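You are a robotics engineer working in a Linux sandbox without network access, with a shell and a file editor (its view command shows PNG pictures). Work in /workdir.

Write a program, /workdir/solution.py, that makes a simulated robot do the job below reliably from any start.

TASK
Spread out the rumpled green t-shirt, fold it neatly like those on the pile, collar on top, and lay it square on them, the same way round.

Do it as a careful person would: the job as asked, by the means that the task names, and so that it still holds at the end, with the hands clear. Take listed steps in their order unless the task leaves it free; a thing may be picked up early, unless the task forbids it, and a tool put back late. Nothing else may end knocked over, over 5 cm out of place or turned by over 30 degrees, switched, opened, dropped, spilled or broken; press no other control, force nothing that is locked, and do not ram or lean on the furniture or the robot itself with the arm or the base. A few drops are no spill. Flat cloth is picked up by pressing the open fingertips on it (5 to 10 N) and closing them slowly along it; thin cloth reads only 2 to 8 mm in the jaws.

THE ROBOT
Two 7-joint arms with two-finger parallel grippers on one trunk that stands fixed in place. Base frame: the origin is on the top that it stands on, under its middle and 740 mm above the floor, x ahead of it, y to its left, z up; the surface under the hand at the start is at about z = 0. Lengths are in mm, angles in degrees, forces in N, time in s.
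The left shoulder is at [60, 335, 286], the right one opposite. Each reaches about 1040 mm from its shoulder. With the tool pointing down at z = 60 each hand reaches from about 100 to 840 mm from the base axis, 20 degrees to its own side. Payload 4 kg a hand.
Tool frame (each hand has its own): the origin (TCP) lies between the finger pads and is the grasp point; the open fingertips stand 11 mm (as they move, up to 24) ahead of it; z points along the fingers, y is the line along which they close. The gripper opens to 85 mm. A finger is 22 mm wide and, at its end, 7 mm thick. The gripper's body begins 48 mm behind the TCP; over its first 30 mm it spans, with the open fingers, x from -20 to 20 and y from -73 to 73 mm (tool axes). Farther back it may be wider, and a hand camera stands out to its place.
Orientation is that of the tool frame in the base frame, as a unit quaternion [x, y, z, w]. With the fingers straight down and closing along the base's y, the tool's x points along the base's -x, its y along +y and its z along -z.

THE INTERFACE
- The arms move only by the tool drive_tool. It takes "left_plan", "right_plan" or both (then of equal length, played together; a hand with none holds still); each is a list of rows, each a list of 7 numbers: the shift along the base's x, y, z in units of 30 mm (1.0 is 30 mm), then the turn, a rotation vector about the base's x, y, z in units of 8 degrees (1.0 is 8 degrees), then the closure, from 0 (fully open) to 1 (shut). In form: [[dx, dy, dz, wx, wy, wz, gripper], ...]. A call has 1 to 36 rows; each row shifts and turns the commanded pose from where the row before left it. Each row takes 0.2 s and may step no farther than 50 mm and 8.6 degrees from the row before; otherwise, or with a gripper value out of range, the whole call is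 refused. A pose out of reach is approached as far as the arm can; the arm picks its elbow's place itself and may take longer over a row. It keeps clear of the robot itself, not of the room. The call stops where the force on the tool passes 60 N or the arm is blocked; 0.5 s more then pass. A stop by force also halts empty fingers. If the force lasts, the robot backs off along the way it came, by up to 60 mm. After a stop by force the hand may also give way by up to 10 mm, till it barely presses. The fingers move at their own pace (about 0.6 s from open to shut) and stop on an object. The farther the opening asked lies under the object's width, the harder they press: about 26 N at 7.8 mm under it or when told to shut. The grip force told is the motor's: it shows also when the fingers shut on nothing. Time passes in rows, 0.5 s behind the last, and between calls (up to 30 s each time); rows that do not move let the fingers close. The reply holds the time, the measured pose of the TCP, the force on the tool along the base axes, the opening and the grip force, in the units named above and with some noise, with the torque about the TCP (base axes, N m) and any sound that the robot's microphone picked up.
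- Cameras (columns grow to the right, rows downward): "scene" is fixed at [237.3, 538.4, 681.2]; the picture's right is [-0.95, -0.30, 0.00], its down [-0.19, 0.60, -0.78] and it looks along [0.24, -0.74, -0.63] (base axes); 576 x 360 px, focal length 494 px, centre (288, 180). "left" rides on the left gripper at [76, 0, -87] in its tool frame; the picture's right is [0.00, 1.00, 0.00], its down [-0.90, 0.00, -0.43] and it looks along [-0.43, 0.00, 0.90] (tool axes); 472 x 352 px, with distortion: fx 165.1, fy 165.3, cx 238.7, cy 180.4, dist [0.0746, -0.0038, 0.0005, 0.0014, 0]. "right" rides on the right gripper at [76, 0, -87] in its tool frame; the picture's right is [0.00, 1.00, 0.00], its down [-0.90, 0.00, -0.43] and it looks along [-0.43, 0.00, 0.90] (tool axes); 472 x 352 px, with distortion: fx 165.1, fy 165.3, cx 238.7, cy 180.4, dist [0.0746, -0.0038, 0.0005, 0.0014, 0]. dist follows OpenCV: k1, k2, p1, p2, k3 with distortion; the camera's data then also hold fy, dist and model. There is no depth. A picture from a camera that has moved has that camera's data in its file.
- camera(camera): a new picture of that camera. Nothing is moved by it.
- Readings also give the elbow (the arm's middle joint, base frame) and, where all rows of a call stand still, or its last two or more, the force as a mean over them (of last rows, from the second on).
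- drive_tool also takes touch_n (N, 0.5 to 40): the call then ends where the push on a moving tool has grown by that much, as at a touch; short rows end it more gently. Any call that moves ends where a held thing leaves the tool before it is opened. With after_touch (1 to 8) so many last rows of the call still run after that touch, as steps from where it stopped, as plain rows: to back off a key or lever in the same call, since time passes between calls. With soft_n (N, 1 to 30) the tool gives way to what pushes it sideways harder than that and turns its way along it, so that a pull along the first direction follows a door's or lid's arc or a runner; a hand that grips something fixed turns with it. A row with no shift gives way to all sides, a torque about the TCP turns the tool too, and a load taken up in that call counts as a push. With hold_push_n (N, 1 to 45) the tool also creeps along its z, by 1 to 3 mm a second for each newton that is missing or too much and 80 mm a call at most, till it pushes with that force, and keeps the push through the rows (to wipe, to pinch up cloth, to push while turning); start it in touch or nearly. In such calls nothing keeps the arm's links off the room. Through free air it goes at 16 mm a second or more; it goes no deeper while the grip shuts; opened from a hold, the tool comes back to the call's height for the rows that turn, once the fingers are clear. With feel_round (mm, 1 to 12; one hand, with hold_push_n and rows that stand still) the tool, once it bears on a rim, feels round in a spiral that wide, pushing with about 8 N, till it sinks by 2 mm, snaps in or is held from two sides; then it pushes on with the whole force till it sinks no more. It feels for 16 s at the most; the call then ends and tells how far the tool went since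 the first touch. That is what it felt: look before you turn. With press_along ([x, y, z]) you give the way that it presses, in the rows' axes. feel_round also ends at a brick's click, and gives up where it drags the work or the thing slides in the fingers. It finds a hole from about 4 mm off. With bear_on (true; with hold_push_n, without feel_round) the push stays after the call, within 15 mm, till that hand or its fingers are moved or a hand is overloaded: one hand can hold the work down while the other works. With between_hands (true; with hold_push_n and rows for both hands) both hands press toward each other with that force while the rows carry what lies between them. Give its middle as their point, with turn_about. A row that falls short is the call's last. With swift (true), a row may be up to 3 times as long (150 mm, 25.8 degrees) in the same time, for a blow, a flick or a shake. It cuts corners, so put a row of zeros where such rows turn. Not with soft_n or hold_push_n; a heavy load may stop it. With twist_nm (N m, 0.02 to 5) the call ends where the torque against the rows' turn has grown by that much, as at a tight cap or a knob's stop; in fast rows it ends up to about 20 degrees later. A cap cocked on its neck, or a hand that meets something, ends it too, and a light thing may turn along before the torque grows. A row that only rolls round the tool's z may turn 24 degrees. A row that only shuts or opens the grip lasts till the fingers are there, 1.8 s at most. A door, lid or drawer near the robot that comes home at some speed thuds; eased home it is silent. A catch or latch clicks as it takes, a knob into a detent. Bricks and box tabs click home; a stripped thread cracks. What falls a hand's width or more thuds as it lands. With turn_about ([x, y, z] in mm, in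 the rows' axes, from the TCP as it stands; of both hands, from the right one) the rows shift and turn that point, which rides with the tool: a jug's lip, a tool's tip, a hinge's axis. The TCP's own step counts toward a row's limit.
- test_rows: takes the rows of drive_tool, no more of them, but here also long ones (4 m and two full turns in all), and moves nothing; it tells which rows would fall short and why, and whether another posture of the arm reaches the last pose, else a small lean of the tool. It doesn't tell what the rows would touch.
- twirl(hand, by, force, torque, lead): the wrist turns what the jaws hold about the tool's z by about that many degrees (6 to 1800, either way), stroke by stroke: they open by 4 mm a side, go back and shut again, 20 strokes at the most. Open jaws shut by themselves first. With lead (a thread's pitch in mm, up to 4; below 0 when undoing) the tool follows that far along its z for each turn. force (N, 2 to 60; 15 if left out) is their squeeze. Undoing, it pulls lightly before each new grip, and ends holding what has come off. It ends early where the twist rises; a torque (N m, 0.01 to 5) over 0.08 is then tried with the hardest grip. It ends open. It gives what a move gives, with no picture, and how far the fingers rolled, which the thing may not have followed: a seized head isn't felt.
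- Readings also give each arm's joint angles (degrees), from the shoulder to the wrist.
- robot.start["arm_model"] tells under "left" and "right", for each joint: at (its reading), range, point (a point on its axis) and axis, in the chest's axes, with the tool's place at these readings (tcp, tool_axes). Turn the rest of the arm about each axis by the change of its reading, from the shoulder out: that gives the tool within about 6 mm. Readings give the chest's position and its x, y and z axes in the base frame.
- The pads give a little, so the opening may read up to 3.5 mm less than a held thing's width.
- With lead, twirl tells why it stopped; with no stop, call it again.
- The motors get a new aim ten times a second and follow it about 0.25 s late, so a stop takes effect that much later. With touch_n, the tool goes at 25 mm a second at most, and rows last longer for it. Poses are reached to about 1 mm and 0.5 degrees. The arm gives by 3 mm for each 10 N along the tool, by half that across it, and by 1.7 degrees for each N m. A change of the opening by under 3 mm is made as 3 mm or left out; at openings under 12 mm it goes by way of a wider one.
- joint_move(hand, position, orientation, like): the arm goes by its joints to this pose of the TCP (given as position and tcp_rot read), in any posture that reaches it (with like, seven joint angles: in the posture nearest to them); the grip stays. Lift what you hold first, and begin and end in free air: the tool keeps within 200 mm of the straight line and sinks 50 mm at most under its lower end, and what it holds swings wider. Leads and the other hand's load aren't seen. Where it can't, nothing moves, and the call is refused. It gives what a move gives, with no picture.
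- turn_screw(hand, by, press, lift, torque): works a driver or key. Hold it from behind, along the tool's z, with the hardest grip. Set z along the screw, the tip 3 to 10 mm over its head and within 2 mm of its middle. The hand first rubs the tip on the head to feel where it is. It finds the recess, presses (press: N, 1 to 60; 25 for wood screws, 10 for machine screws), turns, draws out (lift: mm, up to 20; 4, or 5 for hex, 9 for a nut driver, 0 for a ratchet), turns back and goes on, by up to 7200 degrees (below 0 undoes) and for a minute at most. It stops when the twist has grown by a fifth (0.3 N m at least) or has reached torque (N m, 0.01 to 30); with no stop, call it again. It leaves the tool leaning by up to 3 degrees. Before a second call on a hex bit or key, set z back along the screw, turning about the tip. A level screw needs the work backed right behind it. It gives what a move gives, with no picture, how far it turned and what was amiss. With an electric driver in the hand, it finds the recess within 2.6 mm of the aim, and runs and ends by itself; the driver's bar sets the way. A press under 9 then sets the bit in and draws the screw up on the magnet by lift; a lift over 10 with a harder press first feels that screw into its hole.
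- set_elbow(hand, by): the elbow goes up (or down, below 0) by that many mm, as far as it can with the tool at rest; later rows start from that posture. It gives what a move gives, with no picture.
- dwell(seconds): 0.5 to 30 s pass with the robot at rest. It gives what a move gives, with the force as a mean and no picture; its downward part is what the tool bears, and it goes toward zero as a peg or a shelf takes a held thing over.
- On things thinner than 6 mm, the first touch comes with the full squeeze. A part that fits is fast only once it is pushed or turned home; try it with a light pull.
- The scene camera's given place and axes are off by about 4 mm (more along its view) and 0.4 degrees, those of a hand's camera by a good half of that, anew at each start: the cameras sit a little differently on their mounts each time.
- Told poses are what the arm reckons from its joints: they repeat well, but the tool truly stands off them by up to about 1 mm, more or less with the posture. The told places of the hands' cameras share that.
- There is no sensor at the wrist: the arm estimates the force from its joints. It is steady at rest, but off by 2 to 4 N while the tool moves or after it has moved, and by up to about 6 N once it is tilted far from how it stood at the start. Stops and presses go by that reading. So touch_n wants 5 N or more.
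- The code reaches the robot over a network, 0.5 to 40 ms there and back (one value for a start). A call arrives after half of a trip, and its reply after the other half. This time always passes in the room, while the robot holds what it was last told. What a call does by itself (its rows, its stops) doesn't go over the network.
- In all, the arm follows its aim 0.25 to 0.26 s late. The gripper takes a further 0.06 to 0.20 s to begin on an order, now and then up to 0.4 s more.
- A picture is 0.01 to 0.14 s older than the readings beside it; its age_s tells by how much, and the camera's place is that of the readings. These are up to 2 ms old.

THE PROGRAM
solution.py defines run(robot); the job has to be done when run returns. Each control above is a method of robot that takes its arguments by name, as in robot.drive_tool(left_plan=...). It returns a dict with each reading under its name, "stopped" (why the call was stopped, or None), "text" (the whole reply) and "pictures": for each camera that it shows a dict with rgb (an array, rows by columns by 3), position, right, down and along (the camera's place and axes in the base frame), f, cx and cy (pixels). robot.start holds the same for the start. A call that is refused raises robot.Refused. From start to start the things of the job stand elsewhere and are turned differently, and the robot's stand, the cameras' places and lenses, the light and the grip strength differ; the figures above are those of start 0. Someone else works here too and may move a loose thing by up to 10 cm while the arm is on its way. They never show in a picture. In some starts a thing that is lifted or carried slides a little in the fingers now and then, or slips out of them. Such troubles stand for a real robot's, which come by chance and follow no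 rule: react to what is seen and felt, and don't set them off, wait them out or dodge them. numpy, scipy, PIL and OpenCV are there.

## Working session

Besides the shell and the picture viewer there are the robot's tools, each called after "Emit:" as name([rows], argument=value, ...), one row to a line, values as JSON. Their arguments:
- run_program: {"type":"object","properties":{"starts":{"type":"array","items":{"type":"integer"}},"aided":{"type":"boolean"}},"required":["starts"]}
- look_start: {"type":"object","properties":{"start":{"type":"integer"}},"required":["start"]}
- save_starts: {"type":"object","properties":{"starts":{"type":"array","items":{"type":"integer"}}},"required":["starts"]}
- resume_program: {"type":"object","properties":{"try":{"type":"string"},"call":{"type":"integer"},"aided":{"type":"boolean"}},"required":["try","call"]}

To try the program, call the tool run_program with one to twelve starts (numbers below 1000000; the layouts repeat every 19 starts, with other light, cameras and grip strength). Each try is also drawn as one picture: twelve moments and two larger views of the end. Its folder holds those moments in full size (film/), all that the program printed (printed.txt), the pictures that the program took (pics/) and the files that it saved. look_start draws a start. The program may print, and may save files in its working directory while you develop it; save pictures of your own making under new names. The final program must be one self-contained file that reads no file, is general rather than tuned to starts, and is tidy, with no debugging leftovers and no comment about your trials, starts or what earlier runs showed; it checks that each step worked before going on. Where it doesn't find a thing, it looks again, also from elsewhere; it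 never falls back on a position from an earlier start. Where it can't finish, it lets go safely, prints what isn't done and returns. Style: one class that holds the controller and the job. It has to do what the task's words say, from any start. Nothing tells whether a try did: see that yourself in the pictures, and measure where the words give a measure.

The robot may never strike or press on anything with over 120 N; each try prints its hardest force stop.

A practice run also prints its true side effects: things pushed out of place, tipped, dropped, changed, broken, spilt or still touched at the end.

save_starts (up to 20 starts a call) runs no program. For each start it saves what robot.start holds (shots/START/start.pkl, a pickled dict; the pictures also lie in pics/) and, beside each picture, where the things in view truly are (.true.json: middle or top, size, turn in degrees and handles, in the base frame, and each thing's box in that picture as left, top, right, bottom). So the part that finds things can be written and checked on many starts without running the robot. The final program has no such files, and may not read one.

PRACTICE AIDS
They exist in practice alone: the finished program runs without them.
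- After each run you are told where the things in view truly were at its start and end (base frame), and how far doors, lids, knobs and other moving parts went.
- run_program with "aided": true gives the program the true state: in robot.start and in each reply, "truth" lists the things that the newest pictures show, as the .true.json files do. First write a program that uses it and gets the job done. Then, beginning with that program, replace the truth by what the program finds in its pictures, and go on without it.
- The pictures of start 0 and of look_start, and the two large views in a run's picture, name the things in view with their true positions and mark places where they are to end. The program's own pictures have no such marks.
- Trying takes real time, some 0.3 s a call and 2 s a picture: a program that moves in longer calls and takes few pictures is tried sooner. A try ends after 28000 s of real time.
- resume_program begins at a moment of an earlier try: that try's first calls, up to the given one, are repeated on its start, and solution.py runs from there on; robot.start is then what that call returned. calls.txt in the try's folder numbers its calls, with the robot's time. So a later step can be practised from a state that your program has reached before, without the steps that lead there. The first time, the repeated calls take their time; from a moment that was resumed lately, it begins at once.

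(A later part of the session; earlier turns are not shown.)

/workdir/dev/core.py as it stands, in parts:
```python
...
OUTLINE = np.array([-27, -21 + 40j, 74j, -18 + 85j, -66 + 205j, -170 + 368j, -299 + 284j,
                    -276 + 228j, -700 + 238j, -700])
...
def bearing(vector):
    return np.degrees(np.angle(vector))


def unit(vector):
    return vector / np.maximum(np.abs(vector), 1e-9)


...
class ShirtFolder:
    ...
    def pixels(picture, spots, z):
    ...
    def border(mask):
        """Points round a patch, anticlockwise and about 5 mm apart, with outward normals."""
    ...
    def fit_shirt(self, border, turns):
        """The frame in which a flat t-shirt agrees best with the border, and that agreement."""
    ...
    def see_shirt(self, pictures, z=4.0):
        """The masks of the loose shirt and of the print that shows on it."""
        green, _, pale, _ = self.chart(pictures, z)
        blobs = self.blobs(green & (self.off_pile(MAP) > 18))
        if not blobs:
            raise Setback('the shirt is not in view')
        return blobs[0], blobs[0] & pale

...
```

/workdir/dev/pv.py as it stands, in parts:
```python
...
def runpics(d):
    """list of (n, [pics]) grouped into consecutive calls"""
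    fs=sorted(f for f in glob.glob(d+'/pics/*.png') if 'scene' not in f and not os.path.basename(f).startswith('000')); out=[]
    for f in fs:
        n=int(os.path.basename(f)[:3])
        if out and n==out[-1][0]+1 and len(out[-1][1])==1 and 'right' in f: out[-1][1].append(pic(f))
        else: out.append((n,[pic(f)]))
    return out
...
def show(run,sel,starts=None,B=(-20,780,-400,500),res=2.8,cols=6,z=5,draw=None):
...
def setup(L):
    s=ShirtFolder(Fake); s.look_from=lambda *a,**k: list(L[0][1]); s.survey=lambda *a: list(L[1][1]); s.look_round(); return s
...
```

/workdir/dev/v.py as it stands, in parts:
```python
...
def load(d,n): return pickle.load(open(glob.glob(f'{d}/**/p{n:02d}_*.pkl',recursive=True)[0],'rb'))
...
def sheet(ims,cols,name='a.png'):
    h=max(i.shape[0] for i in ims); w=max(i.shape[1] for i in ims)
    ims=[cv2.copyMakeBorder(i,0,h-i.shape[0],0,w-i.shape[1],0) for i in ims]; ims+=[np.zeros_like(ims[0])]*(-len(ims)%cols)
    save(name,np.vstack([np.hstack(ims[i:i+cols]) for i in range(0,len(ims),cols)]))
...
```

```bash
cd /workdir; cat dev/core.py
```

```text
"""Spreads a rumpled t-shirt, folds it like those on the pile and lays it on them.

Points on the table are complex numbers x + iy (mm, base frame). A frame is a pair
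(origin, axis); in a shirt's frame the origin lies between the collar points, the real
part runs from the hem toward the collar and the imaginary part across the body.
A hand's pose is [x, y, z, lean x, lean y, yaw, opening].
"""
import itertools
import re

import cv2
import numpy as np
from scipy import ndimage
from scipy.spatial import cKDTree
from scipy.spatial.transform import Rotation

HANDS = ('left', 'right')
SIDE = {'left': 1, 'right': -1}
SHOULDER = {'left': 60 + 335j, 'right': 60 - 335j}
POST = -10 + 0j
SHOULDER_Z, UPPER_ARM, FOREARM, WRIST = 286, 420, 314, 310
DOWN = Rotation.from_quat([0, 1, 0, 0])
KEEP = np.nan
PILE_Z = 28.0

CELL = 2.0
MAP_X, MAP_Y = np.arange(-20, 860, CELL), np.arange(-860, 680, CELL)
MAP = MAP_X[:, None] + 1j * MAP_Y
FINGERS = np.array([(0, 270), (126, 234), (165, 198), (191, 198), (191, 235), (174, 281),
                    (308, 281), (291, 235), (291, 197), (317, 197), (356, 234), (472, 270),
                    (472, 352), (0, 352)])

# Half the outline of a flat t-shirt, from the middle of the collar to that of the hem,
# and how telling each stretch of it is.
OUTLINE = np.array([-27, -21 + 40j, 74j, -18 + 85j, -66 + 205j, -170 + 368j, -299 + 284j,
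                    -276 + 228j, -700 + 238j, -700])
TELLING = (3, 3, 3, 1.5, 1.2, 1.2, 1.5, 0.4, 0.3)


class Setback(Exception):
    """A step did not work out."""


def heading(degrees):
    return np.exp(1j * np.radians(degrees))


def bearing(vector):
    return np.degrees(np.angle(vector))


def unit(vector):
    return vector / np.maximum(np.abs(vector), 1e-9)


def pairs(points):
    return np.stack([np.real(points), np.imag(points)], -1)


def attitude(pose):
    lean = Rotation.from_rotvec([-pose[4], pose[3], 0], degrees=True)
    return lean * Rotation.from_euler('z', pose[5], degrees=True) * DOWN


class ShirtFolder:
    def __init__(self, robot):
        self.robot = robot
        self.reading = robot.start
        self.aim = {}
        for hand in HANDS:
            self.take_over(hand)
        self.wall = 680.0
        self.pile = None
        self.pile_size = None

    # ------------------------------------------------------------------ moving

    def take_over(self, hand):
        """Makes the measured pose the one from which the next move starts."""
        turn = Rotation.from_quat(self.reading[hand + '_tcp_rot'])
        up = -turn.apply([0, 0, 1])
        lean = np.degrees(np.arccos(np.clip(up[2], -1, 1))) * unit(complex(*up[:2]))
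        pose = np.array([*self.reading[hand + '_position'], lean.real, lean.imag, 0, 0])
        yaw = (attitude(pose).inv() * turn).as_rotvec(degrees=True)[2] * -1
        if hand in self.aim:
            near, pose[6] = self.aim[hand][5:]
        else:
            roll = 165 - self.reading[hand + '_joint angles'][6]
            near = bearing(complex(*pose[:2]) - SHOULDER[hand]) + SIDE[hand] * roll
            width = self.reading[hand + '_width']
            pose[6] = min(width, 85) if width > 12 else 0
        pose[5] = yaw + 360 * round((near - yaw) / 360)
        self.aim[hand] = pose

    def pose(self, hand, spot, z, yaw, wish=0, level=False, width=KEEP):
        """A pose at a point, with the lean nearest to the wish that the arm takes at ease.

        With level, both fingertips stay at one height.
        """
        steps = np.arange(-80, 81, 2.5)
        leans = steps[abs(steps) <= 50] if level else (steps[:, None] + 1j * steps).ravel()
        leans = leans * heading(yaw)
        tilt = np.radians(abs(leans))
        up = np.c_[pairs(unit(leans) * np.sin(tilt)), np.cos(tilt)]
        wrist = spot + WRIST * unit(leans) * np.sin(tilt)
        arm = np.c_[pairs(wrist - SHOULDER[hand]), z + WRIST * np.cos(tilt) - SHOULDER_Z]
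        reach = np.linalg.norm(arm, axis=1)
        line = arm / reach[:, None]
        rise = [0, 0, 1] - line * line[:, 2:]
        rise /= np.linalg.norm(rise, axis=1)[:, None] + 1e-9
        foot = (UPPER_ARM ** 2 - FOREARM ** 2 + reach ** 2) / (2 * reach)
        height = np.sqrt(np.maximum(UPPER_ARM ** 2 - foot ** 2, 0))
        forearm = line * foot[:, None] + rise * height[:, None] - arm
        cosine = np.sum(forearm * up, 1) / np.linalg.norm(forearm, axis=1)
        under = -76 * (heading(yaw) * np.conj(unit(leans))).real
        camera = (spot - 76 * heading(yaw)
                  + unit(leans) * (87 * np.sin(tilt) - under * (1 - np.cos(tilt))))
        strains = (270 - abs(wrist - SHOULDER[hand]),
                   reach - 695,
                   5 * (np.degrees(np.arccos(np.clip(cosine, -1, 1))) - 103),
                   190 - abs(wrist - POST),
                   2 * (wrist.real + 85 - self.wall),
                   3 * (camera.real + 50 - self.wall),
                   5 * (68 - (24 if level else z) - 87 * np.cos(tilt) + under * np.sin(tilt)),
                   20 * (abs(leans) - 80))
        lean = leans[np.argmin(abs(leans - wish) + 2 * np.maximum(strains, 0).sum(0))]
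        return np.array([*pairs(spot), z, *pairs(lean), yaw, width])

    def drive(self, **arguments):
        self.reading = self.robot.drive_tool(**arguments)
        return self.reading['stopped']

    def tracks(self, way, step, turn):
        """The poses, row by row, through waypoints: dicts of poses by hand, empty to pause."""
        tracks = {hand: [self.aim[hand]] for hand in HANDS if any(hand in w for w in way)}
        for waypoint in way:
            changes = {hand: np.nan_to_num(waypoint.get(hand, KEEP) - track[-1])
                       for hand, track in tracks.items()}
            count = 1
            for change in changes.values():
                count = max(count, np.linalg.norm(change[:3]) / step,
                            (np.linalg.norm(change[3:5]) + abs(change[5])) / turn)
            count = int(np.ceil(count))
            for hand, track in tracks.items():
                start = track[-1]
                track += [start + changes[hand] * (i + 1) / count for i in range(count)]
        return tracks

    @staticmethod
    def plans(tracks):
        return {hand + '_plan': [
            np.r_[(b[:3] - a[:3]) / 30,
                  (attitude(b) * attitude(a).inv()).as_rotvec(degrees=True) / 8,
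                  np.clip(1 - b[6] / 85, 0, 1)].tolist() for a, b in zip(track, track[1:])]
            for hand, track in tracks.items()}

    def feasible(self, way):
        try:
            reply = self.robot.test_rows(**self.plans(self.tracks(way, 2000, 100)))
        except self.robot.Refused:
            return False
        return 'fall short' not in reply['text']

    def move(self, *way, step=45.0):
        tracks = self.tracks(way, step, 8.2)
        done, rows = 0, len(next(iter(tracks.values()))) - 1
        while done < rows:
            done += self.follow({hand: track[done:done + 37] for hand, track in tracks.items()})

    def follow(self, tracks):
        """Plays one call's worth of rows and returns how many of them are done."""
        trouble = self.drive(**self.plans(tracks))
        held = [hand for hand, track in tracks.items() if track[0][6] == 0]
        if trouble and 'left the tool' in trouble and all(map(self.holds, held)):
            row = int(re.search(r'row (\d+)', trouble)[1])
            for hand, track in tracks.items():
                self.aim[hand] = track[row]
                self.take_over(hand)
            self.move({hand: track[row] for hand, track in tracks.items()})
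            return row
        for hand, track in tracks.items():
            self.aim[hand] = track[-1]
            off = np.linalg.norm(track[-1][:3] - self.reading[hand + '_position'])
            turn = attitude(track[-1]).inv() * Rotation.from_quat(self.reading[hand + '_tcp_rot'])
            if not trouble and (off > 15 or turn.magnitude() > 0.12):
                trouble = f'the {hand} hand fell short of {track[-1][:6].round()}'
        if trouble:
            for hand in tracks:
                self.take_over(hand)
            raise Setback(trouble)
        return len(track) - 1

    def spot(self, hand):
        return complex(*self.aim[hand][:2])

    @staticmethod
    def altered(z=KEEP, width=KEEP):
        return np.array([KEEP, KEEP, z, KEEP, KEEP, KEEP, width])

    def reset_shoulders(self):
        """Brings an arm whose elbow has gone over its shoulder back to the usual posture."""
        for hand in HANDS:
            joints = np.array(self.reading[hand + '_joint angles'])
            if abs(joints[0]) > (60 if joints[1] < 0 else 120):
                joints[[0, 1, 2, 4]] = -10, 20, -35, 10
                try:
                    self.reading = self.robot.joint_move(
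                        hand=hand, position=self.aim[hand][:3].tolist(), like=joints.tolist(),
                        orientation=attitude(self.aim[hand]).as_quat().tolist())
                except self.robot.Refused:
                    continue
                self.take_over(hand)

    def rehearse(self, grips, routes, width, start):
        """Finds a route, and a way round for each hand, that the arms can follow to its end.

        A grip is (spot, direction of the pleat, wished lean); a stop of a route gives each
        hand (spot, z, turn since the grip, wished lean). Returns the waypoints: over the grips,
        on them, and those of the route.
        """
        self.reset_shoulders()
        choices = []
        for hand, (spot, pleat, _) in grips.items():
            turns = [0] + [stop[hand][2] for stop in routes[0]]
            middle = (np.clip(bearing(spot - SHOULDER[hand]), -45, 45) + SIDE[hand] * 160
                      - (min(turns) + max(turns)) / 2)
            yaws = bearing(pleat) + 180 * np.arange(-3, 4)
            backs = np.cos(np.radians(yaws + turns[-1])) < -0.3
            cramped = routes[0][-1][hand][0].real > self.wall - 150
            choices.append(yaws[np.argsort(abs(yaws - middle) + 170 * backs * cramped)[:2]])
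        for *choice, route in itertools.product(*choices, routes):
            yaws = dict(zip(grips, choice))
            down = {hand: self.pose(hand, spot, start, yaws[hand], wish, True, width)
                    for hand, (spot, _, wish) in grips.items()}
            way = [{hand: pose + [0, 0, 85, 0, 0, 0, 0] for hand, pose in down.items()}, down]
            way += [{hand: self.pose(hand, spot, z, yaws[hand] + turn, wish)
                     for hand, (spot, z, turn, wish) in stop.items()} for stop in route]
            if self.feasible(way):
                return way
        raise Setback('the arms cannot follow the route')

    def pinch(self, above, down, push=9.0):
        """Pinches up cloth, and tries again with a hand that got none."""
        self.move(above, down)
        for _ in range(3):
            self.squeeze(down, push)
            down = {hand: pose + [0, 0, 0, 0, 0, 0, 6] for hand, pose in down.items()
                    if not self.holds(hand, 1.4)}
            if not down:
                return
            self.move({hand: self.altered(z=pose[2]) for hand, pose in down.items()}, down)
        raise Setback('the fingers get no cloth')

    def carry(self, grips, route, width=40.0, start=40.0, step=30.0, push=9.0):
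        """Pinches up cloth, takes it along a route and lets it go."""
        way = self.rehearse(grips, [route], width, start)
        self.pinch(*way[:2], push)
        self.move(*way[2:], step=step)
        self.check_hold(grips)
        self.release(grips)

    def squeeze(self, hands, push):
        plans = {}
        for hand in hands:
            closure = 1 - self.aim[hand][6] / 85
            closures = [closure] * 4 + np.linspace(closure, 1, 5).tolist() + [1]
            plans[hand + '_plan'] = [[0] * 6 + [value] for value in closures]
        stopped = self.drive(**plans, hold_push_n=push, press_along=[0, 0, -1])
        for hand in hands:
            self.aim[hand][[2, 6]] = self.reading[hand + '_position'][2] - 2, 0
        if stopped:
            raise Setback(stopped)

    def holds(self, hand, least=0.9):
        return self.aim[hand][6] == 0 and least < self.reading[hand + '_width'] < 25

    def release(self, hands=HANDS, width=36.0):
        self.move({hand: self.altered(width=width) for hand in hands}, {},
                  {hand: self.altered(z=self.aim[hand][2] + 100) for hand in hands})

    # ------------------------------------------------------------------ seeing

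    @staticmethod
    def pixels(picture, spots, z):
        ray = np.dstack([spots.real, spots.imag, np.full(spots.shape, z)]) - picture['position']
        depth = np.maximum(ray @ picture['along'], 1e-3)
        x, y = ray @ picture['right'] / depth, ray @ picture['down'] / depth
        k1, k2, p1, p2, k3 = picture['dist']
        r2 = np.minimum(x * x + y * y, 4)
        radial = 1 + r2 * (k1 + r2 * (k2 + r2 * k3))
        u = picture['f'] * (x * radial + 2 * p1 * x * y + p2 * (r2 + 2 * x * x)) + picture['cx']
        v = picture['fy'] * (y * radial + p1 * (r2 + 2 * y * y) + 2 * p2 * x * y) + picture['cy']
        return (np.where(r2 < 4, u, -9).astype(np.float32),
                np.where(r2 < 4, v, -9).astype(np.float32))

    def chart(self, pictures, z=4.0):
        """Maps of green cloth, bare wood and pale things, each cell from its nearest camera."""
        nearest = np.full(MAP.shape, np.inf)
        green, wood, pale = (np.zeros(MAP.shape, bool) for _ in range(3))
        for picture in pictures:
            u, v = self.pixels(picture, MAP, z)
            free = np.ones(picture['rgb'].shape[:2], np.uint8)
            cv2.fillPoly(free, [FINGERS], 0)
            seen = cv2.remap(free, u, v, cv2.INTER_NEAREST) > 0
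            rgb = cv2.remap(picture['rgb'].astype(np.float32), u, v, cv2.INTER_LINEAR)
            r, g, b = cv2.split(cv2.GaussianBlur(rgb, (0, 0), 0.8) + 1)
            greenness, warmth = (g - r) / (g + r), (r - b) / (r + b)
            table = seen & (MAP.real > 100) & (MAP.real < 650)
            bare = table & (warmth > np.percentile(warmth[table], 85))
            bright = np.median(g[bare])
            greenness -= np.median(greenness[bare])
            warmth -= np.median(warmth[bare])
            distance = np.where(seen, abs(MAP - complex(*picture['position'][:2])), np.inf)
            better = distance < nearest
            nearest[better] = distance[better]
            green[better] = ((greenness > 0.125) & (g > 0.15 * bright))[better]
            wood[better] = ((greenness < 0.125) & (warmth > -0.12))[better]
            pale[better] = ((greenness < 0.125) & (warmth < -0.12) & (r > 0.7 * bright))[better]
        return green, wood, pale, np.isfinite(nearest)

    @staticmethod
    def blobs(green):
        """The large patches of cloth, with the print filled in, the largest first."""
        labels, _ = ndimage.label(ndimage.binary_opening(green, iterations=2))
        areas = np.bincount(labels.ravel())[1:] * CELL ** 2
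< truncated lines 326-339 >
...oints, 3))
        return (points + normals * CELL / 2)[::2], normals[::2]

    @staticmethod
    def pattern():
        """Points along the outline of a flat t-shirt, their normals and their weights."""
        half = [(a + (b - a) * t, -1j * unit(b - a), weight)
                for a, b, weight in zip(OUTLINE, OUTLINE[1:], TELLING)
                for t in np.arange(3, abs(b - a), 6) / abs(b - a)]
        points, normals, weights = (np.array(column) for column in zip(*half))
        return (np.r_[points, points.conj()], np.r_[normals, normals.conj()],
                np.r_[weights, weights])

    def match(self, border, frame, slack):
        """For each point of the pattern its nearest border point, and whether they agree."""
        points, normals, _ = self.pattern()
        distance, index = cKDTree(pairs(border[0])).query(pairs(frame[0] + frame[1] * points))
        facing = (border[1][index] * np.conj(frame[1] * normals)).real
        return index, (distance < slack) & (facing > 0.85)

    def fit_shirt(self, border, turns):
        """The frame in which a flat t-shirt agrees best with the border, and that agreement."""
        points, normals, weights = self.pattern()
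        guesses = []
        for axis in heading(turns):
            seen, own = np.nonzero((border[1][:, None] * np.conj(axis * normals)).real > 0.95)
            origins = border[0][seen] - axis * points[own]
            votes, xs, ys = np.histogram2d(origins.real, origins.imag, 200, [(-1000, 1400)] * 2,
                                           weights=weights[own])
            votes = ndimage.gaussian_filter(votes, 0.7)
            i, j = np.unravel_index(votes.argmax(), votes.shape)
            guesses.append((votes[i, j], complex(xs[i] + 6, ys[j] + 6), axis))
        fits = []
        for _, origin, axis in sorted(guesses, key=lambda guess: -guess[0])[:12]:
            for slack in (25, 18, 14, 10, 10):
                index, agree = self.match(border, (origin, axis), slack)
                arm, normal = axis * points[agree], axis * normals[agree]
                gap = ((border[0][index[agree]] - origin - arm) * normal.conj()).real
                slopes = np.c_[pairs(normal), (1j * arm * normal.conj()).real / 200]
                weighted = slopes.T * weights[agree]
                dx, dy, turn = np.linalg.solve(weighted @ slopes + np.eye(3), weighted @ gap)
                origin, axis = origin + complex(dx, dy), axis * np.exp(1j * turn / 200)
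            agree = self.match(border, (origin, axis), 8)[1]
            fits.append((weights[agree].sum() / weights.sum(), (origin, axis)))
        return max(fits, key=lambda fit: fit[0])

    def photograph(self, hands=HANDS):
        return [self.robot.camera(camera=hand)['pictures'][hand] for hand in hands]

    def look_from(self, spots, z=430.0):
        self.move({hand: np.array([*pairs(spot), z, 6, 0, 90 * SIDE[hand], 85])
                   for hand, spot in spots.items()})
        return self.photograph(spots)

    def survey(self, y=55.0):
        return self.look_from({hand: complex(425, y + 190 * SIDE[hand]) for hand in HANDS})

    def look_round(self):
        """Finds the wall behind the table and the pile on it."""
        pictures = self.look_from({hand: complex(425, 480 * SIDE[hand]) for hand in HANDS})
        pictures += self.survey()
        green, wood, _, _ = self.chart(pictures, 0.0)
        top = ndimage.binary_closing(green | wood, iterations=3)[:, abs(MAP_Y) < 300]
        self.wall = np.median(MAP_X[np.argmin(top | (MAP_X < 450)[:, None], axis=0)])
        green, _, pale, _ = self.chart(pictures, PILE_Z)
        piles = [mask for mask in self.blobs(green) if (mask & pale).sum() * CELL ** 2 > 2000]
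        self.pile, self.pile_size, _ = max((self.box(mask) for mask in piles),
                                           key=lambda box: box[2])
        return pictures[2:]

    def box(self, mask):
        """The frame (middle, toward the collar), size and fill of a folded shirt."""
        points, normals = self.border(mask)
        _, (first, second), angle = cv2.minAreaRect(pairs(points).astype(np.float32))
        axis = heading(angle if first > second else angle + 90)
        for _ in range(3):
            own, facing = (points - points.mean()) / axis, normals / axis
            straight = [facing.imag > 0.9, facing.imag < -0.9]
            axis *= np.exp(1j * np.mean([np.polyfit(own[s].real, own[s].imag, 1)[0]
                                         for s in straight]))
        own = points / axis
        cells = (MAP[mask] / axis).real
        if (cells > own.real.max() - 25).sum() > (cells < own.real.min() + 25).sum():
            axis, own = -axis, -own
        high = complex(own.real.max(), np.percentile(own.imag, 97))
        low = complex(np.percentile(own.real, 3), np.percentile(own.imag, 3))
        size = high - low
        fill = mask.sum() * CELL ** 2 / (np.ptp(own.real) * np.ptp(own.imag))
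        return (axis * (high + low) / 2, axis), size, fill

    def off_pile(self, spots):
        """How far points lie outside the pile."""
        own = (spots - self.pile[0]) / self.pile[1]
        return np.maximum(abs(own.real) - self.pile_size.real / 2,
                          abs(own.imag) - self.pile_size.imag / 2)

    def see_shirt(self, pictures, z=4.0):
        """The masks of the loose shirt and of the print that shows on it."""
        green, _, pale, _ = self.chart(pictures, z)
        blobs = self.blobs(green & (self.off_pile(MAP) > 18))
        if not blobs:
            raise Setback('the shirt is not in view')
        return blobs[0], blobs[0] & pale

    @staticmethod
    def depth(mask, spots):
        """How far inside the mask points lie; below zero outside it."""
        signed = ndimage.distance_transform_edt(mask) - ndimage.distance_transform_edt(~mask)
        cells = pairs(np.atleast_1d(spots) - MAP[0, 0]).T / CELL
        return CELL * ndimage.map_coordinates(signed, cells, order=1, mode='nearest')

    # --------------------------------------------------------------- spreading

    tries = (300, 270, 240, 205, 175, 145, 125)

    def shoulder_grip(self, mask, border, frame, side):
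        """A place to hold one shoulder: (spot, outward direction, place on the flat shirt)."""
        def mirrored(point):
            return complex(point.real, side * point.imag)

        origin, axis = frame
        for across in self.tries:
            a, b = OUTLINE[4:6] if across > OUTLINE[4].imag else OUTLINE[3:5]
            along = unit(b - a)
            edge = a + along * (across - a.imag) / along.imag
            stretch = [origin + axis * mirrored(edge + along * d) for d in (-20, 0, 20)]
            own = mirrored(edge + 1j * along * 36)
            if np.all(abs(self.depth(mask, stretch)) < 12):
                shift = self.depth(mask, stretch[1])[0] * -1j * along
                return origin + axis * (own + mirrored(shift)), axis * mirrored(along), own
        own = mirrored(-86 + 156j)
        missing = origin + axis * own
        near = abs(border[0] - border[0][np.argmin(abs(border[0] - missing))]) < 70
        crease, out = border[0][near].mean(), unit(border[1][near].mean())
        beyond = ((missing - crease) / out).real
        outward = axis * mirrored(unit(OUTLINE[4] - OUTLINE[3]))
        return (missing - out * (beyond + max(beyond - 18, 35)),
                -out * np.conj(outward / out), own)

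    twist = {'left': 90, 'right': 90}

    def lane(self):
        """The line along which the shirt is laid, clear of the pile."""
        return max(self.pile[0].imag + self.pile_size.imag / 2 + OUTLINE[-2].imag + 50, 0)

    def check_hold(self, hands=HANDS):
        for hand in hands:
            if not self.holds(hand):
                raise Setback(f'the {hand} hand has lost the cloth')

    def stretch(self, most):
        """Draws the hands apart till the cloth is taut; returns their distance across."""
        apart = unit(self.spot('left') - self.spot('right'))
        rows = int(np.ceil(most / 5))
        if rows > 0:
            step = apart * most / rows / 30
            self.drive(touch_n=6, **{
                hand + '_plan': [[*pairs(SIDE[hand] * step).tolist(), 0, 0, 0, 0, 1]] * rows
                for hand in HANDS})
            for hand in HANDS:
                self.take_over(hand)
        return abs(self.spot('left') - self.spot('right'))

    def tauten(self, way, most):
        """Stretches the cloth between the hands and shifts the coming waypoints to match."""
        before = {hand: self.spot(hand) for hand in HANDS}
        self.stretch(most)
        return [{hand: pose + [*pairs(self.spot(hand) - before[hand]), 0, 0, 0, 0, 0]
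                 for hand, pose in waypoint.items()} for waypoint in way]

    def hang_and_lay(self, grips):
        """Lifts the shirt by its shoulders and lays it down from the robot toward the wall."""
        (left, _, own_left), (right, _, own_right) = grips.values()
        between, own = own_left - own_right, (own_left + own_right) / 2
        span = complex(between.real, abs(between.imag) - 6)
        loose = unit(span) * min(abs(left - right), abs(span))
        y = self.lane() + np.sign(between.imag) * own.imag
        length = own.real - OUTLINE[-1].real
        high, far = min(length + 75, 700), self.wall - 12 + own.real
        turns = {hand: bearing(1j * SIDE[hand] / grips[hand][1]) for hand in HANDS}

        def abreast(x, z, span=span, upright=1.0, twist=1.0, out=6):
            return {hand: (complex(x + side * span.real * (1 - upright) / 2,
                                   y + side * span.imag / 2),
                           z + side * span.real * upright / 2,
                           turns[hand] - side * twist * self.twist[hand], 1j * side * out)
                    for hand, side in SIDE.items()}

        def route(near, out):
            stops = [{hand: (spot, 90, 0, 18 * outward + 12j * SIDE[hand])
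                      for hand, (spot, outward, _) in grips.items()},
                     abreast(470, 290, loose, twist=0, out=30), abreast(430, high, out=out),
                     abreast(near, high, out=out), abreast(near, 30 + far - near, out=out)]
            return stops + [
                abreast(near + (far - near) * part, 38 + (far - near) * rest, span, *rest_of)
                for part, rest, *rest_of in ((0.33, 0.65, 1, 1, 0.8 * out), (0.68, 0.3, 0.7, 1, 25),
                                             (1, 0, 0, 0.5, 10))]

        way = self.rehearse({hand: (spot, outward, 18 * outward)
                             for hand, (spot, outward, _) in grips.items()},
                            [route(80, 65), route(80, 75), route(115, 70), route(150, 60)], 40, 40)
        self.pinch(*way[:2], 8)
        self.move(*way[2:4])
        self.check_hold()
        if self.stretch((span.imag - loose.imag) / 2) < span.imag - 25:
            raise Setback('a hand has caught more than the shoulder')
        self.move(*way[4:6], {}, {}, {}, step=40)
        self.check_hold()
        self.move(*way[6:], step=40)
        self.check_hold()
        self.release()

    def relay(self, mask):
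        border = self.border(mask)
        _, frame = self.fit_shirt(border, np.arange(0, 360, 5))
        found = [self.shoulder_grip(mask, border, frame, side) for side in (1, -1)]
        self.hang_and_lay(dict(zip(HANDS, sorted(found, key=lambda grip: -grip[0].imag))))

    @staticmethod
    def imprint(pale):
        """The middle of the picture on the chest and the way from the lettering to it."""
        labels, count = ndimage.label(ndimage.binary_closing(pale, iterations=2))
        areas = np.bincount(labels.ravel())[1:] * CELL ** 2
        if not count or areas.max() < 2500:
            raise Setback('the print does not show')
        picture = MAP[ndimage.binary_fill_holes(labels == areas.argmax() + 1)].mean()
        letters = MAP[pale & (labels != areas.argmax() + 1) & (abs(MAP - picture) < 140)]
        if len(letters) < 40:
            raise Setback('the lettering does not show')
        up = unit(picture - letters.mean())
        line = np.sqrt(-np.mean(((letters - letters.mean()) / up) ** 2))
        return picture, up * unit(line)

    # ----------------------------------------------------------------- folding

    def fold_under(self, frame, side, widths=(146, 132), rise=215, slant=1.0, extra=5):
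        """Lifts one side by its crease, so that it hangs, and lays it back under the body."""
        origin, axis = frame
        far, near = ('left', 'right') if side > 0 else ('right', 'left')
        own = {far: complex(-68, side * widths[0]),
               near: complex(max(((125 - origin.real) / axis).real, -650), side * widths[1])}
        wishes = {far: -10 * axis, near: 10 * axis}

        def at(inward, z, out):
            return {hand: (origin + axis * (own[hand] - 1j * side * inward), z, 0,
                           wishes[hand] + 1j * (side * out + SIDE[hand] * lean))
                    for hand in HANDS}

        routes = []
        for lean in (0, 15, 30):
            routes.append([at(10, 60, 0), at(rise * slant - 25, 26 + rise, 0),
                           at(50 * slant - 15, 76, 15), at(-extra, 38, 25)])
        way = self.rehearse({hand: (origin + axis * own[hand], axis, wishes[hand])
                             for hand in HANDS}, routes, 40, 42)
        self.pinch(*way[:2])
        self.move(*way[2:4], step=30)
        self.move(*self.tauten(way[4:], 20), step=30)
        self.check_hold()
        self.release()

    def stack(self, frame, length=372, width=50, across=100, push=9):
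        """Lifts the strip by its middle and lays it on the pile, the lower half under."""
        origin, axis = frame
        centre, toward = self.pile
        turn, size = bearing(toward / axis), self.pile_size.real
        fold, high = origin - axis * length, PILE_Z + length + 50
        far = centre + toward * (size / 2 + 10)
        stops = ((fold + axis * 70, 120, 0), (fold + axis * 230, 320, 0),
                 (complex(far.real, fold.imag), high, 0), (far, high, 0),
                 (far - toward * 10, high - 25, 0), (centre, PILE_Z + 32 + size / 2, 0.7),
                 (centre - toward * (size / 2 - 5), PILE_Z + 50, 1))
        leans = {'left': 32j, 'right': -8j}
        grips = {hand: (fold + 1j * axis * side * across, 1j * axis, leans[hand])
                 for hand, side in SIDE.items()}
        routes = [[{hand: (spot + 1j * toward * side * across, z, turn,
                           leans[hand] + back * part * (side > 0))
                    for hand, side in SIDE.items()} for spot, z, part in stops]
                  for back in (0, 15, 30, 42)]
        way = self.rehearse(grips, routes, width, 55)
        self.pinch(*way[:2], push)
        self.move(*way[2:6], {}, {}, {}, step=35)
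        self.check_hold()
        self.move(*way[6:], step=30)
        self.check_hold()
        self.release(width=30)
```

```bash
cd /workdir; cat dev/dbg.py; cat solution.py; cat dev/exp_f.py; cat dev/pv.py dev/t.py dev/ends.py
```

```text
import sys; sys.path.insert(0,'/workdir/dev')
from core import *
from mo import claim
import time
class Dev(ShirtFolder):
    def tr(s,tag,full=False):
        T=[t for t in (s.lasttruth or []) if t['name']=='green t-shirt']
        if T:
            t=T[0]; print(f"{tag} t{s.reading['t']:.0f} o{t.get('lies_open')} z{t.get('top_z'):.0f}|", np.array(t['corners'])[:,:2].astype(int).tolist() if full else '',end='')
    lasttruth=None; loud=False
    def photograph(s,hands=HANDS):
        out=[]
        for h in hands:
            r=s.robot.camera(camera=h); s.lasttruth=r.get('truth'); out.append(r['pictures'][h])
        return out
    def squeeze(s,grips,push):
        super().squeeze(grips,push); print(' p',*[s.reading[h+'_width'] for h in grips],end='')
    def follow(s,tracks):
        try: return super().follow(tracks)
        except Setback:
            print([l.replace('out of reach, approached as far as the arm can','')[:130] for l in s.reading['text'].split('\n') if 'short' in l]); raise
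    def stretch(s,most):
        a=abs(s.spot('left')-s.spot('right')); r=super().stretch(most); print(f" st{a:.0f}>{abs(s.spot('left')-s.spot('right')):.0f}",[s.reading[h+'_contact_force'][:2] for h in HANDS] if s.loud else '',end=''); return r
    def see(s,tag,y=55.,z=4.):
        m=s.see_shirt(s.survey(y),z); s.tr(' '+tag); return m
    def reset_shoulders(s):
        t=s.reading['t']; super().reset_shoulders()
        if s.reading['t']>t+.5: print(f" RS{s.reading['t']-t:.0f}",end='')
def guard(s,f):
    import traceback,warnings; warnings.simplefilter('ignore')
    try: f()
    except Setback as e: print('SETBACK',str(e)[:90],s.reading['t'],[s.reading[h+'_width'] for h in HANDS]); s.photograph()
    except Exception as e: print('ERR',repr(e)[:100],traceback.extract_tb(e.__traceback__)[-1].name)


class Dry(Dev):
    def move(s,*way,step=45): pass
    def squeeze(s,hands,push): pass
    def holds(s,h,least=0): return True
    def reset_shoulders(s): pass
    def stretch(s,most): return 999
    def feasible(s,way):
        T=s.tracks(way,2000,100)
        try: t=s.robot.test_rows(**s.plans(T))['text']
        except Exception as e: t='REF '+str(e)
        if 'every row' in t and 'short' not in t: print('ok',[int(w[5]) for w in way[1].values()],end='; '); return True
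        r=re.search(r'(\w+) hand would fall short.*?\(row (\d+): ([^;]*)',t)
        print('BAD',(r[1][0]+str(int(r[2])-len(T[r[1]])+1)+r[3].replace('the arm would meet the','').replace('at its end (1 is at the shoulder)','')[:14]+str(T[r[1]][int(r[2])][:6].astype(int).tolist()).replace(' ','')) if r else t[:100],end=' ')
        return False

def resumed(robot,d):
    from pv import runpics,setup
    o=setup(runpics('/workdir/runs/'+d)); s=Dev(robot); s.wall,s.pile,s.pile_size=o.wall,o.pile,o.pile_size; return s
def frame(s,tag):
    m,p=s.see(tag,s.lane()+30); c,a=s.imprint(p); f=(c+221*a,a); print(f'f{f[0]:.0f} {bearing(a):.0f}',end=''); return m,f
def anchor(s,hand,spot,yaw,push=8,width=50):
    d=s.pose(hand,spot,40,yaw,0,True,width); s.move({hand:d+[0,0,80,0,0,0,0]},{hand:d})
    s.drive(**{hand+'_plan':[[0]*6+[1-width/85]]*3},hold_push_n=push,press_along=[0,0,-1],bear_on=True); s.take_over(hand)
def wipe(s,hand,a,b,yaw,push=5,width=50,wish=0):
    d=s.pose(hand,a,45,yaw,wish,True,width); s.move({hand:d+[0,0,80,0,0,0,0]},{hand:d}); n=int(abs(b-a)/12)+1; g=1-width/85
    r=s.drive(**{hand+'_plan':[[0]*6+[g]]*3+[[*pairs((b-a)/n/30).tolist(),0,0,0,0,g]]*n},hold_push_n=push,press_along=[0,0,-1]); print(' w',r,s.reading[hand+'_position'],s.reading[hand+'_contact_force'],end=''); s.take_over(hand)
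    s.move({hand:s.altered(z=130)})
import sys; sys.path.insert(0,'/workdir/dev')
from dbg import *
def run(robot):
    s=resumed(robot,'021_start1')
    def job():
        f=(747+2j,heading(-3)); P=lambda z:f[0]+f[1]*z
        anchor(s,'right',P(-170-130j),-90)
        s.carry({'left':(515+247j,1j,0)},[{'left':(520+255j,60,0,0)},{'left':(P(-170+325j),50,-50,0)},{'left':(P(-160+358j),36,-57,0)}],40,48,25)
        s.move({'right':s.altered(z=130)}); frame(s,'slv')
        anchor(s,'right',P(-260-20j),-90)
        wipe(s,'left',P(-105+110j),P(-30+135j),15,wish=-22)
        s.move({'right':s.altered(z=130)}); frame(s,'wipe')
    guard(s,job)
import sys; sys.path.insert(0,'/workdir/dev')
from dbg import *
def run(robot):
    v=claim('f'); s=Dev(robot)
    tr,tl,trr=[((125,),90,90),((125,),60,60),((125,),0,0),((300,),90,0),((125,),120,90),((300,),0,0)][v%6]
    s.tries=tr; s.twist={'left':tl,'right':trr}
    fu=[dict(slant=1.0),dict(slant=1.15),dict(slant=.85),dict(slant=1.0,rise=235)][v%4]
    stk=[dict(width=50),dict(width=40,across=110),dict(width=65,across=90,push=14)][v//4]
    print('v',v,end=' ')
    def frame(tag):
        m,p=s.see(tag,s.lane()+30); T=[t for t in s.lasttruth if t['name']=='green t-shirt'][0]
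        try: c,a=s.imprint(p); f=(c+221*a,a)
        except Setback:
            n=complex(*T['neck'][:2]); a=unit(n-np.mean([complex(*q[:2]) for q in T['own_corners'][:2]])); f=(n+27*a,a); print('TRUTH',end='')
        print(f'f{f[0]:.0f} {bearing(a):.0f}',end=''); return f
    def job():
        s.relay(s.see_shirt(s.look_round())[0]); f=frame('lay')
        s.fold_under(f,1,**fu); f=frame('L')
        s.fold_under(f,-1,**fu); f=frame('R')
        s.stack(f,**stk); s.look_from({'right':complex(425,s.pile[0].imag)}); s.tr('end',True)
    guard(s,job)
import sys; sys.path.insert(0,'/workdir/dev')
from core import *
import glob, pickle, json, time, os
from v import sheet, label, ortho, mosaic, grid
class Fake:
    start=pickle.load(open('/workdir/shots/0/start.pkl','rb'))
def pic(f):
    j=json.load(open(f[:-4]+'.json')); p={k:(np.array(v) if isinstance(v,list) else v) for k,v in j.items()}
    p['rgb']=cv2.imread(f)[...,::-1].copy(); return p
def px(z,B,res): return (int(round((B[3]-z.imag)/res)),int(round((B[1]-z.real)/res)))
def dots(im,pts,B,res,col,r=1):
    for z in np.atleast_1d(pts): cv2.circle(im,px(z,B,res),r,col,-1)
def runpics(d):
    """list of (n, [pics]) grouped into consecutive calls"""
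    fs=sorted(f for f in glob.glob(d+'/pics/*.png') if 'scene' not in f and not os.path.basename(f).startswith('000')); out=[]
    for f in fs:
        n=int(os.path.basename(f)[:3])
        if out and n==out[-1][0]+1 and len(out[-1][1])==1 and 'right' in f: out[-1][1].append(pic(f))
        else: out.append((n,[pic(f)]))
    return out
def boost(im): return np.clip((im.astype(float)-20)*1.45,0,255).astype(np.uint8)
def show(run,sel,starts=None,B=(-20,780,-400,500),res=2.8,cols=6,z=5,draw=None):
    ims=[]
    for d in sorted(glob.glob(f'/workdir/runs/{run}_start*'),key=lambda d:int(d.split('start')[1])):
        st=int(d.split('start')[1])
        if starts and st not in starts: continue
        L=runpics(d)
        for i in sel:
            if -len(L)<=i<len(L):
                im=grid(boost(mosaic(L[i][1],B,z=z,res=res)),*B,res,200)
                if draw: draw(im,d,L,i,B,res)
                ims.append(label(im,f's{st} #{i}'))
    sheet(ims,cols)
def setup(L):
    s=ShirtFolder(Fake); s.look_from=lambda *a,**k: list(L[0][1]); s.survey=lambda *a: list(L[1][1]); s.look_round(); return s
def tru(st):
    return [t for t in json.load(open(f'/workdir/shots/{st%19}/pics/000_scene.true.json'))['things'] if 'neck' in t][0]
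from pv import *
import sys
show(sys.argv[1],range(0,12),cols=4,B=(-30,780,-390,410),res=1.7)
import sys,glob,cv2,numpy as np
from v import sheet,label
run=sys.argv[1]; ims=[]
for d in sorted(glob.glob(f'/workdir/runs/{run}_start*'),key=lambda d:int(d.split('start')[1])):
    st=d.split('start')[1]
    if len(sys.argv)>2 and st not in sys.argv[2:]: continue
    fs=sorted(glob.glob(d+'/film/*')); 
    im=cv2.imread(d+'/film.png')[600:,:,::-1]
    ims.append(label(np.hstack([im[40:300,0:330],im[40:300,800:1130]]),st))
sheet(ims,3)
```

```bash
cd /workdir/dev; python -c "
from pv import *
show('021',[1,2],starts=[1,2,12,16],B=(-30,780,-390,410),res=1.7,cols=4)
"; ls /workdir/runs | tr '\n' ' ' | tail -c 1200; nproc; free -g
```

```text
tart6 005_start7 005_start8 005_start9 006_start0 007_start0 007_start114 007_start133 007_start19 007_start38 007_start57 007_start76 007_start95 008_start0 008_start114 008_start133 008_start19 008_start38 008_start57 008_start76 008_start95 009_start0 009_start1 009_start11 009_start12 009_start16 009_start2 009_start3 009_start4 009_start5 009_start6 009_start7 009_start9 010_start0 010_start1 010_start11 010_start12 010_start16 010_start2 010_start3 010_start4 010_start5 010_start6 010_start7 010_start9 011_start3 011_start4 012_start18 012_start3 012_start4 013_start0 013_start1 013_start18 013_start3 014_start0 014_start16 014_start18 014_start3 015_start18 015_start3 016_start18 016_start3 017_start0 017_start1 017_start12 017_start16 017_start18 017_start2 017_start3 017_start4 017_start5 017_start6 017_start7 017_start9 018_start3 018_start4 019_start0 019_start1 019_start12 019_start16 019_start18 019_start2 019_start3 019_start4 019_start5 019_start6 019_start7 019_start9 020_start7 020_start9 021_start0 021_start1 021_start12 021_start16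 021_start18 021_start2 021_start3 021_start4 021_start5 021_start6 021_start7 021_start9 022_start1 023_start1 024_start1 025_start1 2
               total        used        free      shared  buff/cache   available
Mem:               3           0           3           0           0           3
Swap:              0           0           0
```

View /workdir/dev/a.png

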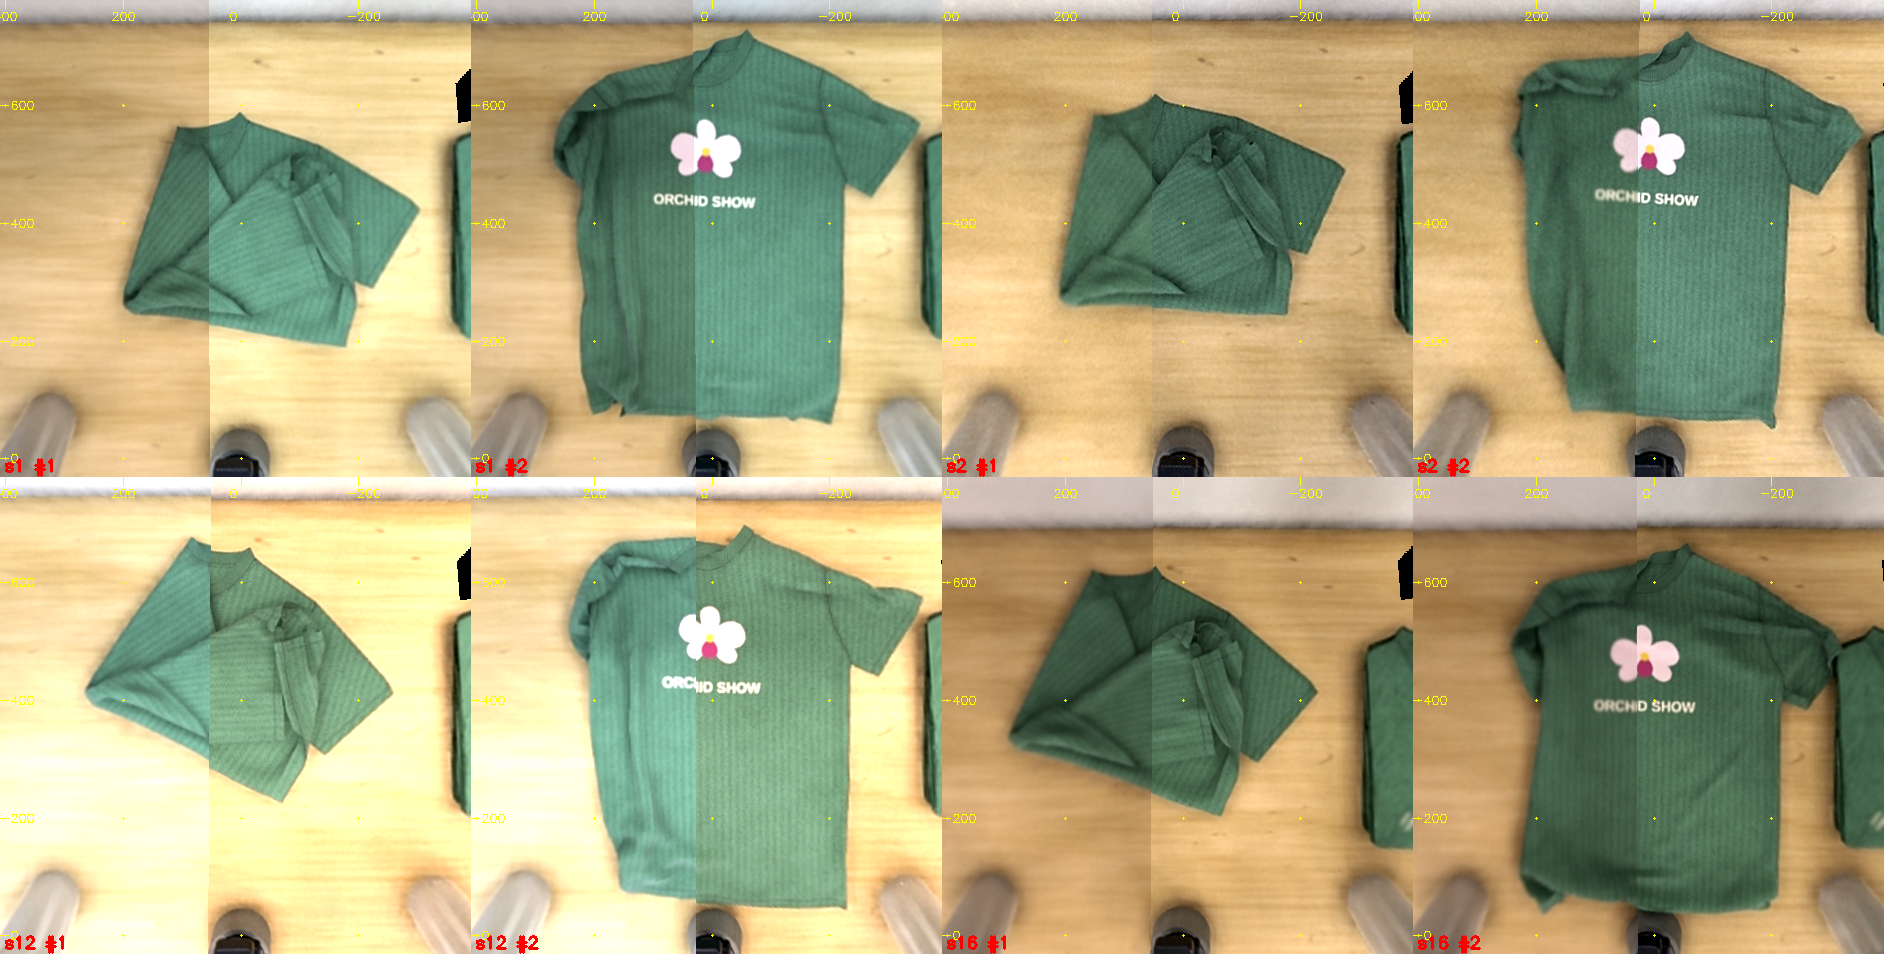

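```bash
cd /workdir/dev; sed -n 322,342p core.py; cat > sf.py <<'E'
from pv import *
def own_view(pics,frame,res=1.0,R=(-480,60,-400,400),z=6):
    o,a=frame
    U=np.arange(R[1],R[0],-res)[:,None]+1j*np.arange(R[3],R[2],-res)
    P=o+a*U; out=np.zeros(U.shape+(3,),np.uint8); near=np.full(U.shape,1e9)
    for p in pics:
        u,v=ShirtFolder.pixels(p,P,z); im=cv2.remap(p['rgb'],u,v,cv2.INTER_CUBIC); d=abs(P-complex(*p['position'][:2])); d[u<0]=1e9
        b=d<near; out[b]=im[b]; near[b]=d[b]
    out=np.clip((out.astype(float)-30)*1.8,0,255).astype(np.uint8)
    f=lambda q:(int((R[3]-q.imag)/res),int((R[1]-q.real)/res))
    for x in range(-700,100,100):
        for y in range(-400,401,100): cv2.circle(out,f(complex(x,y)),2,(255,255,0),-1)
    for O in (OUTLINE,OUTLINE.conj()): cv2.polylines(out,[np.array([f(q) for q in O])],False,(255,0,0),1)
    return out,f
if __name__=='__main__':
    ims=[]
    for st in (1,16):
        L=runpics(f'/workdir/runs/021_start{st}'); s=setup(L); m,_=s.see_shirt(L[1][1]); sc,fr=s.fit_shirt(s.border(m),np.arange(0,360,5))
        im,f=own_view(L[1][1],fr,0.85); a,d=-5+56j,unit(-293+109j)
        Rf=a+d*np.conj((OUTLINE[2:8]-a)/d); cv2.polylines(im,[np.array([f(q) for q in Rf])],False,(0,0,255),1); ims.append(im); print(fr[0],bearing(fr[1]))
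    sheet(ims,2)
E
python sf.py; python - <<'E'
import json
for st in (0,1):
    t=[t for t in json.load(open(f'/workdir/shots/{st}/pics/000_scene.true.json'))['things'] if 'neck' in t][0]; print(t)
E
```

```text
    def blobs(green):
        """The large patches of cloth, with the print filled in, the largest first."""
        labels, _ = ndimage.label(ndimage.binary_opening(green, iterations=2))
        areas = np.bincount(labels.ravel())[1:] * CELL ** 2
        return [ndimage.binary_fill_holes(labels == i + 1)
                for i in np.argsort(-areas) if areas[i] > 15000]

    @staticmethod
    def border(mask):
        """Points round a patch, anticlockwise and about 5 mm apart, with outward normals."""
        contours, _ = cv2.findContours(mask.astype(np.uint8), cv2.RETR_EXTERNAL,
                                       cv2.CHAIN_APPROX_NONE)
        cells = max(contours, key=len)[:, 0]
        points = ndimage.gaussian_filter1d(pairs(MAP[cells[:, 1], cells[:, 0]]), 1.5, 0,
                                           mode='wrap') @ [1, 1j]
        if np.sum((np.conj(points) * np.roll(points, -1)).imag) < 0:
            points = points[::-1]
        normals = -1j * unit(np.roll(points, -3) - np.roll(points, 3))
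        return (points + normals * CELL / 2)[::2], normals[::2]

    @staticmethod
(587.8955140667596+70.00336877288402j) 1.8069396231253454
(636.5338184497845+113.04321336345944j) -7.616659749344268
{'name': 'green t-shirt', 'centre': [368.0, 57.0, 9.0], 'corners': [[376.0, 293.0, 30.0], [155.0, -22.0, 12.0], [314.0, -234.0, 2.0], [612.0, 88.0, 8.0]], 'top_z': 62.0, 'own_corners': [[257.0, -39.0, 10.0], [419.0, -54.0, 38.0], [339.0, -225.0, 1.0], [268.0, 67.0, 7.0]], 'lies_open': 0.39, 'neck': [598.0, 60.0, 2.0], 'box': [160, 205, 439, 360]}
{'name': 'green t-shirt', 'centre': [357.0, -19.0, 9.0], 'corners': [[269.0, 201.0, 30.0], [195.0, -177.0, 12.0], [426.0, -307.0, 2.0], [567.0, 109.0, 8.0]], 'top_z': 62.0, 'own_corners': [[294.0, -151.0, 10.0], [449.0, -99.0, 38.0], [445.0, -288.0, 1.0], [262.0, -50.0, 7.0]], 'lies_open': 0.39, 'neck': [566.0, 78.0, 2.0], 'box': [109, 191, 372, 360]}
```

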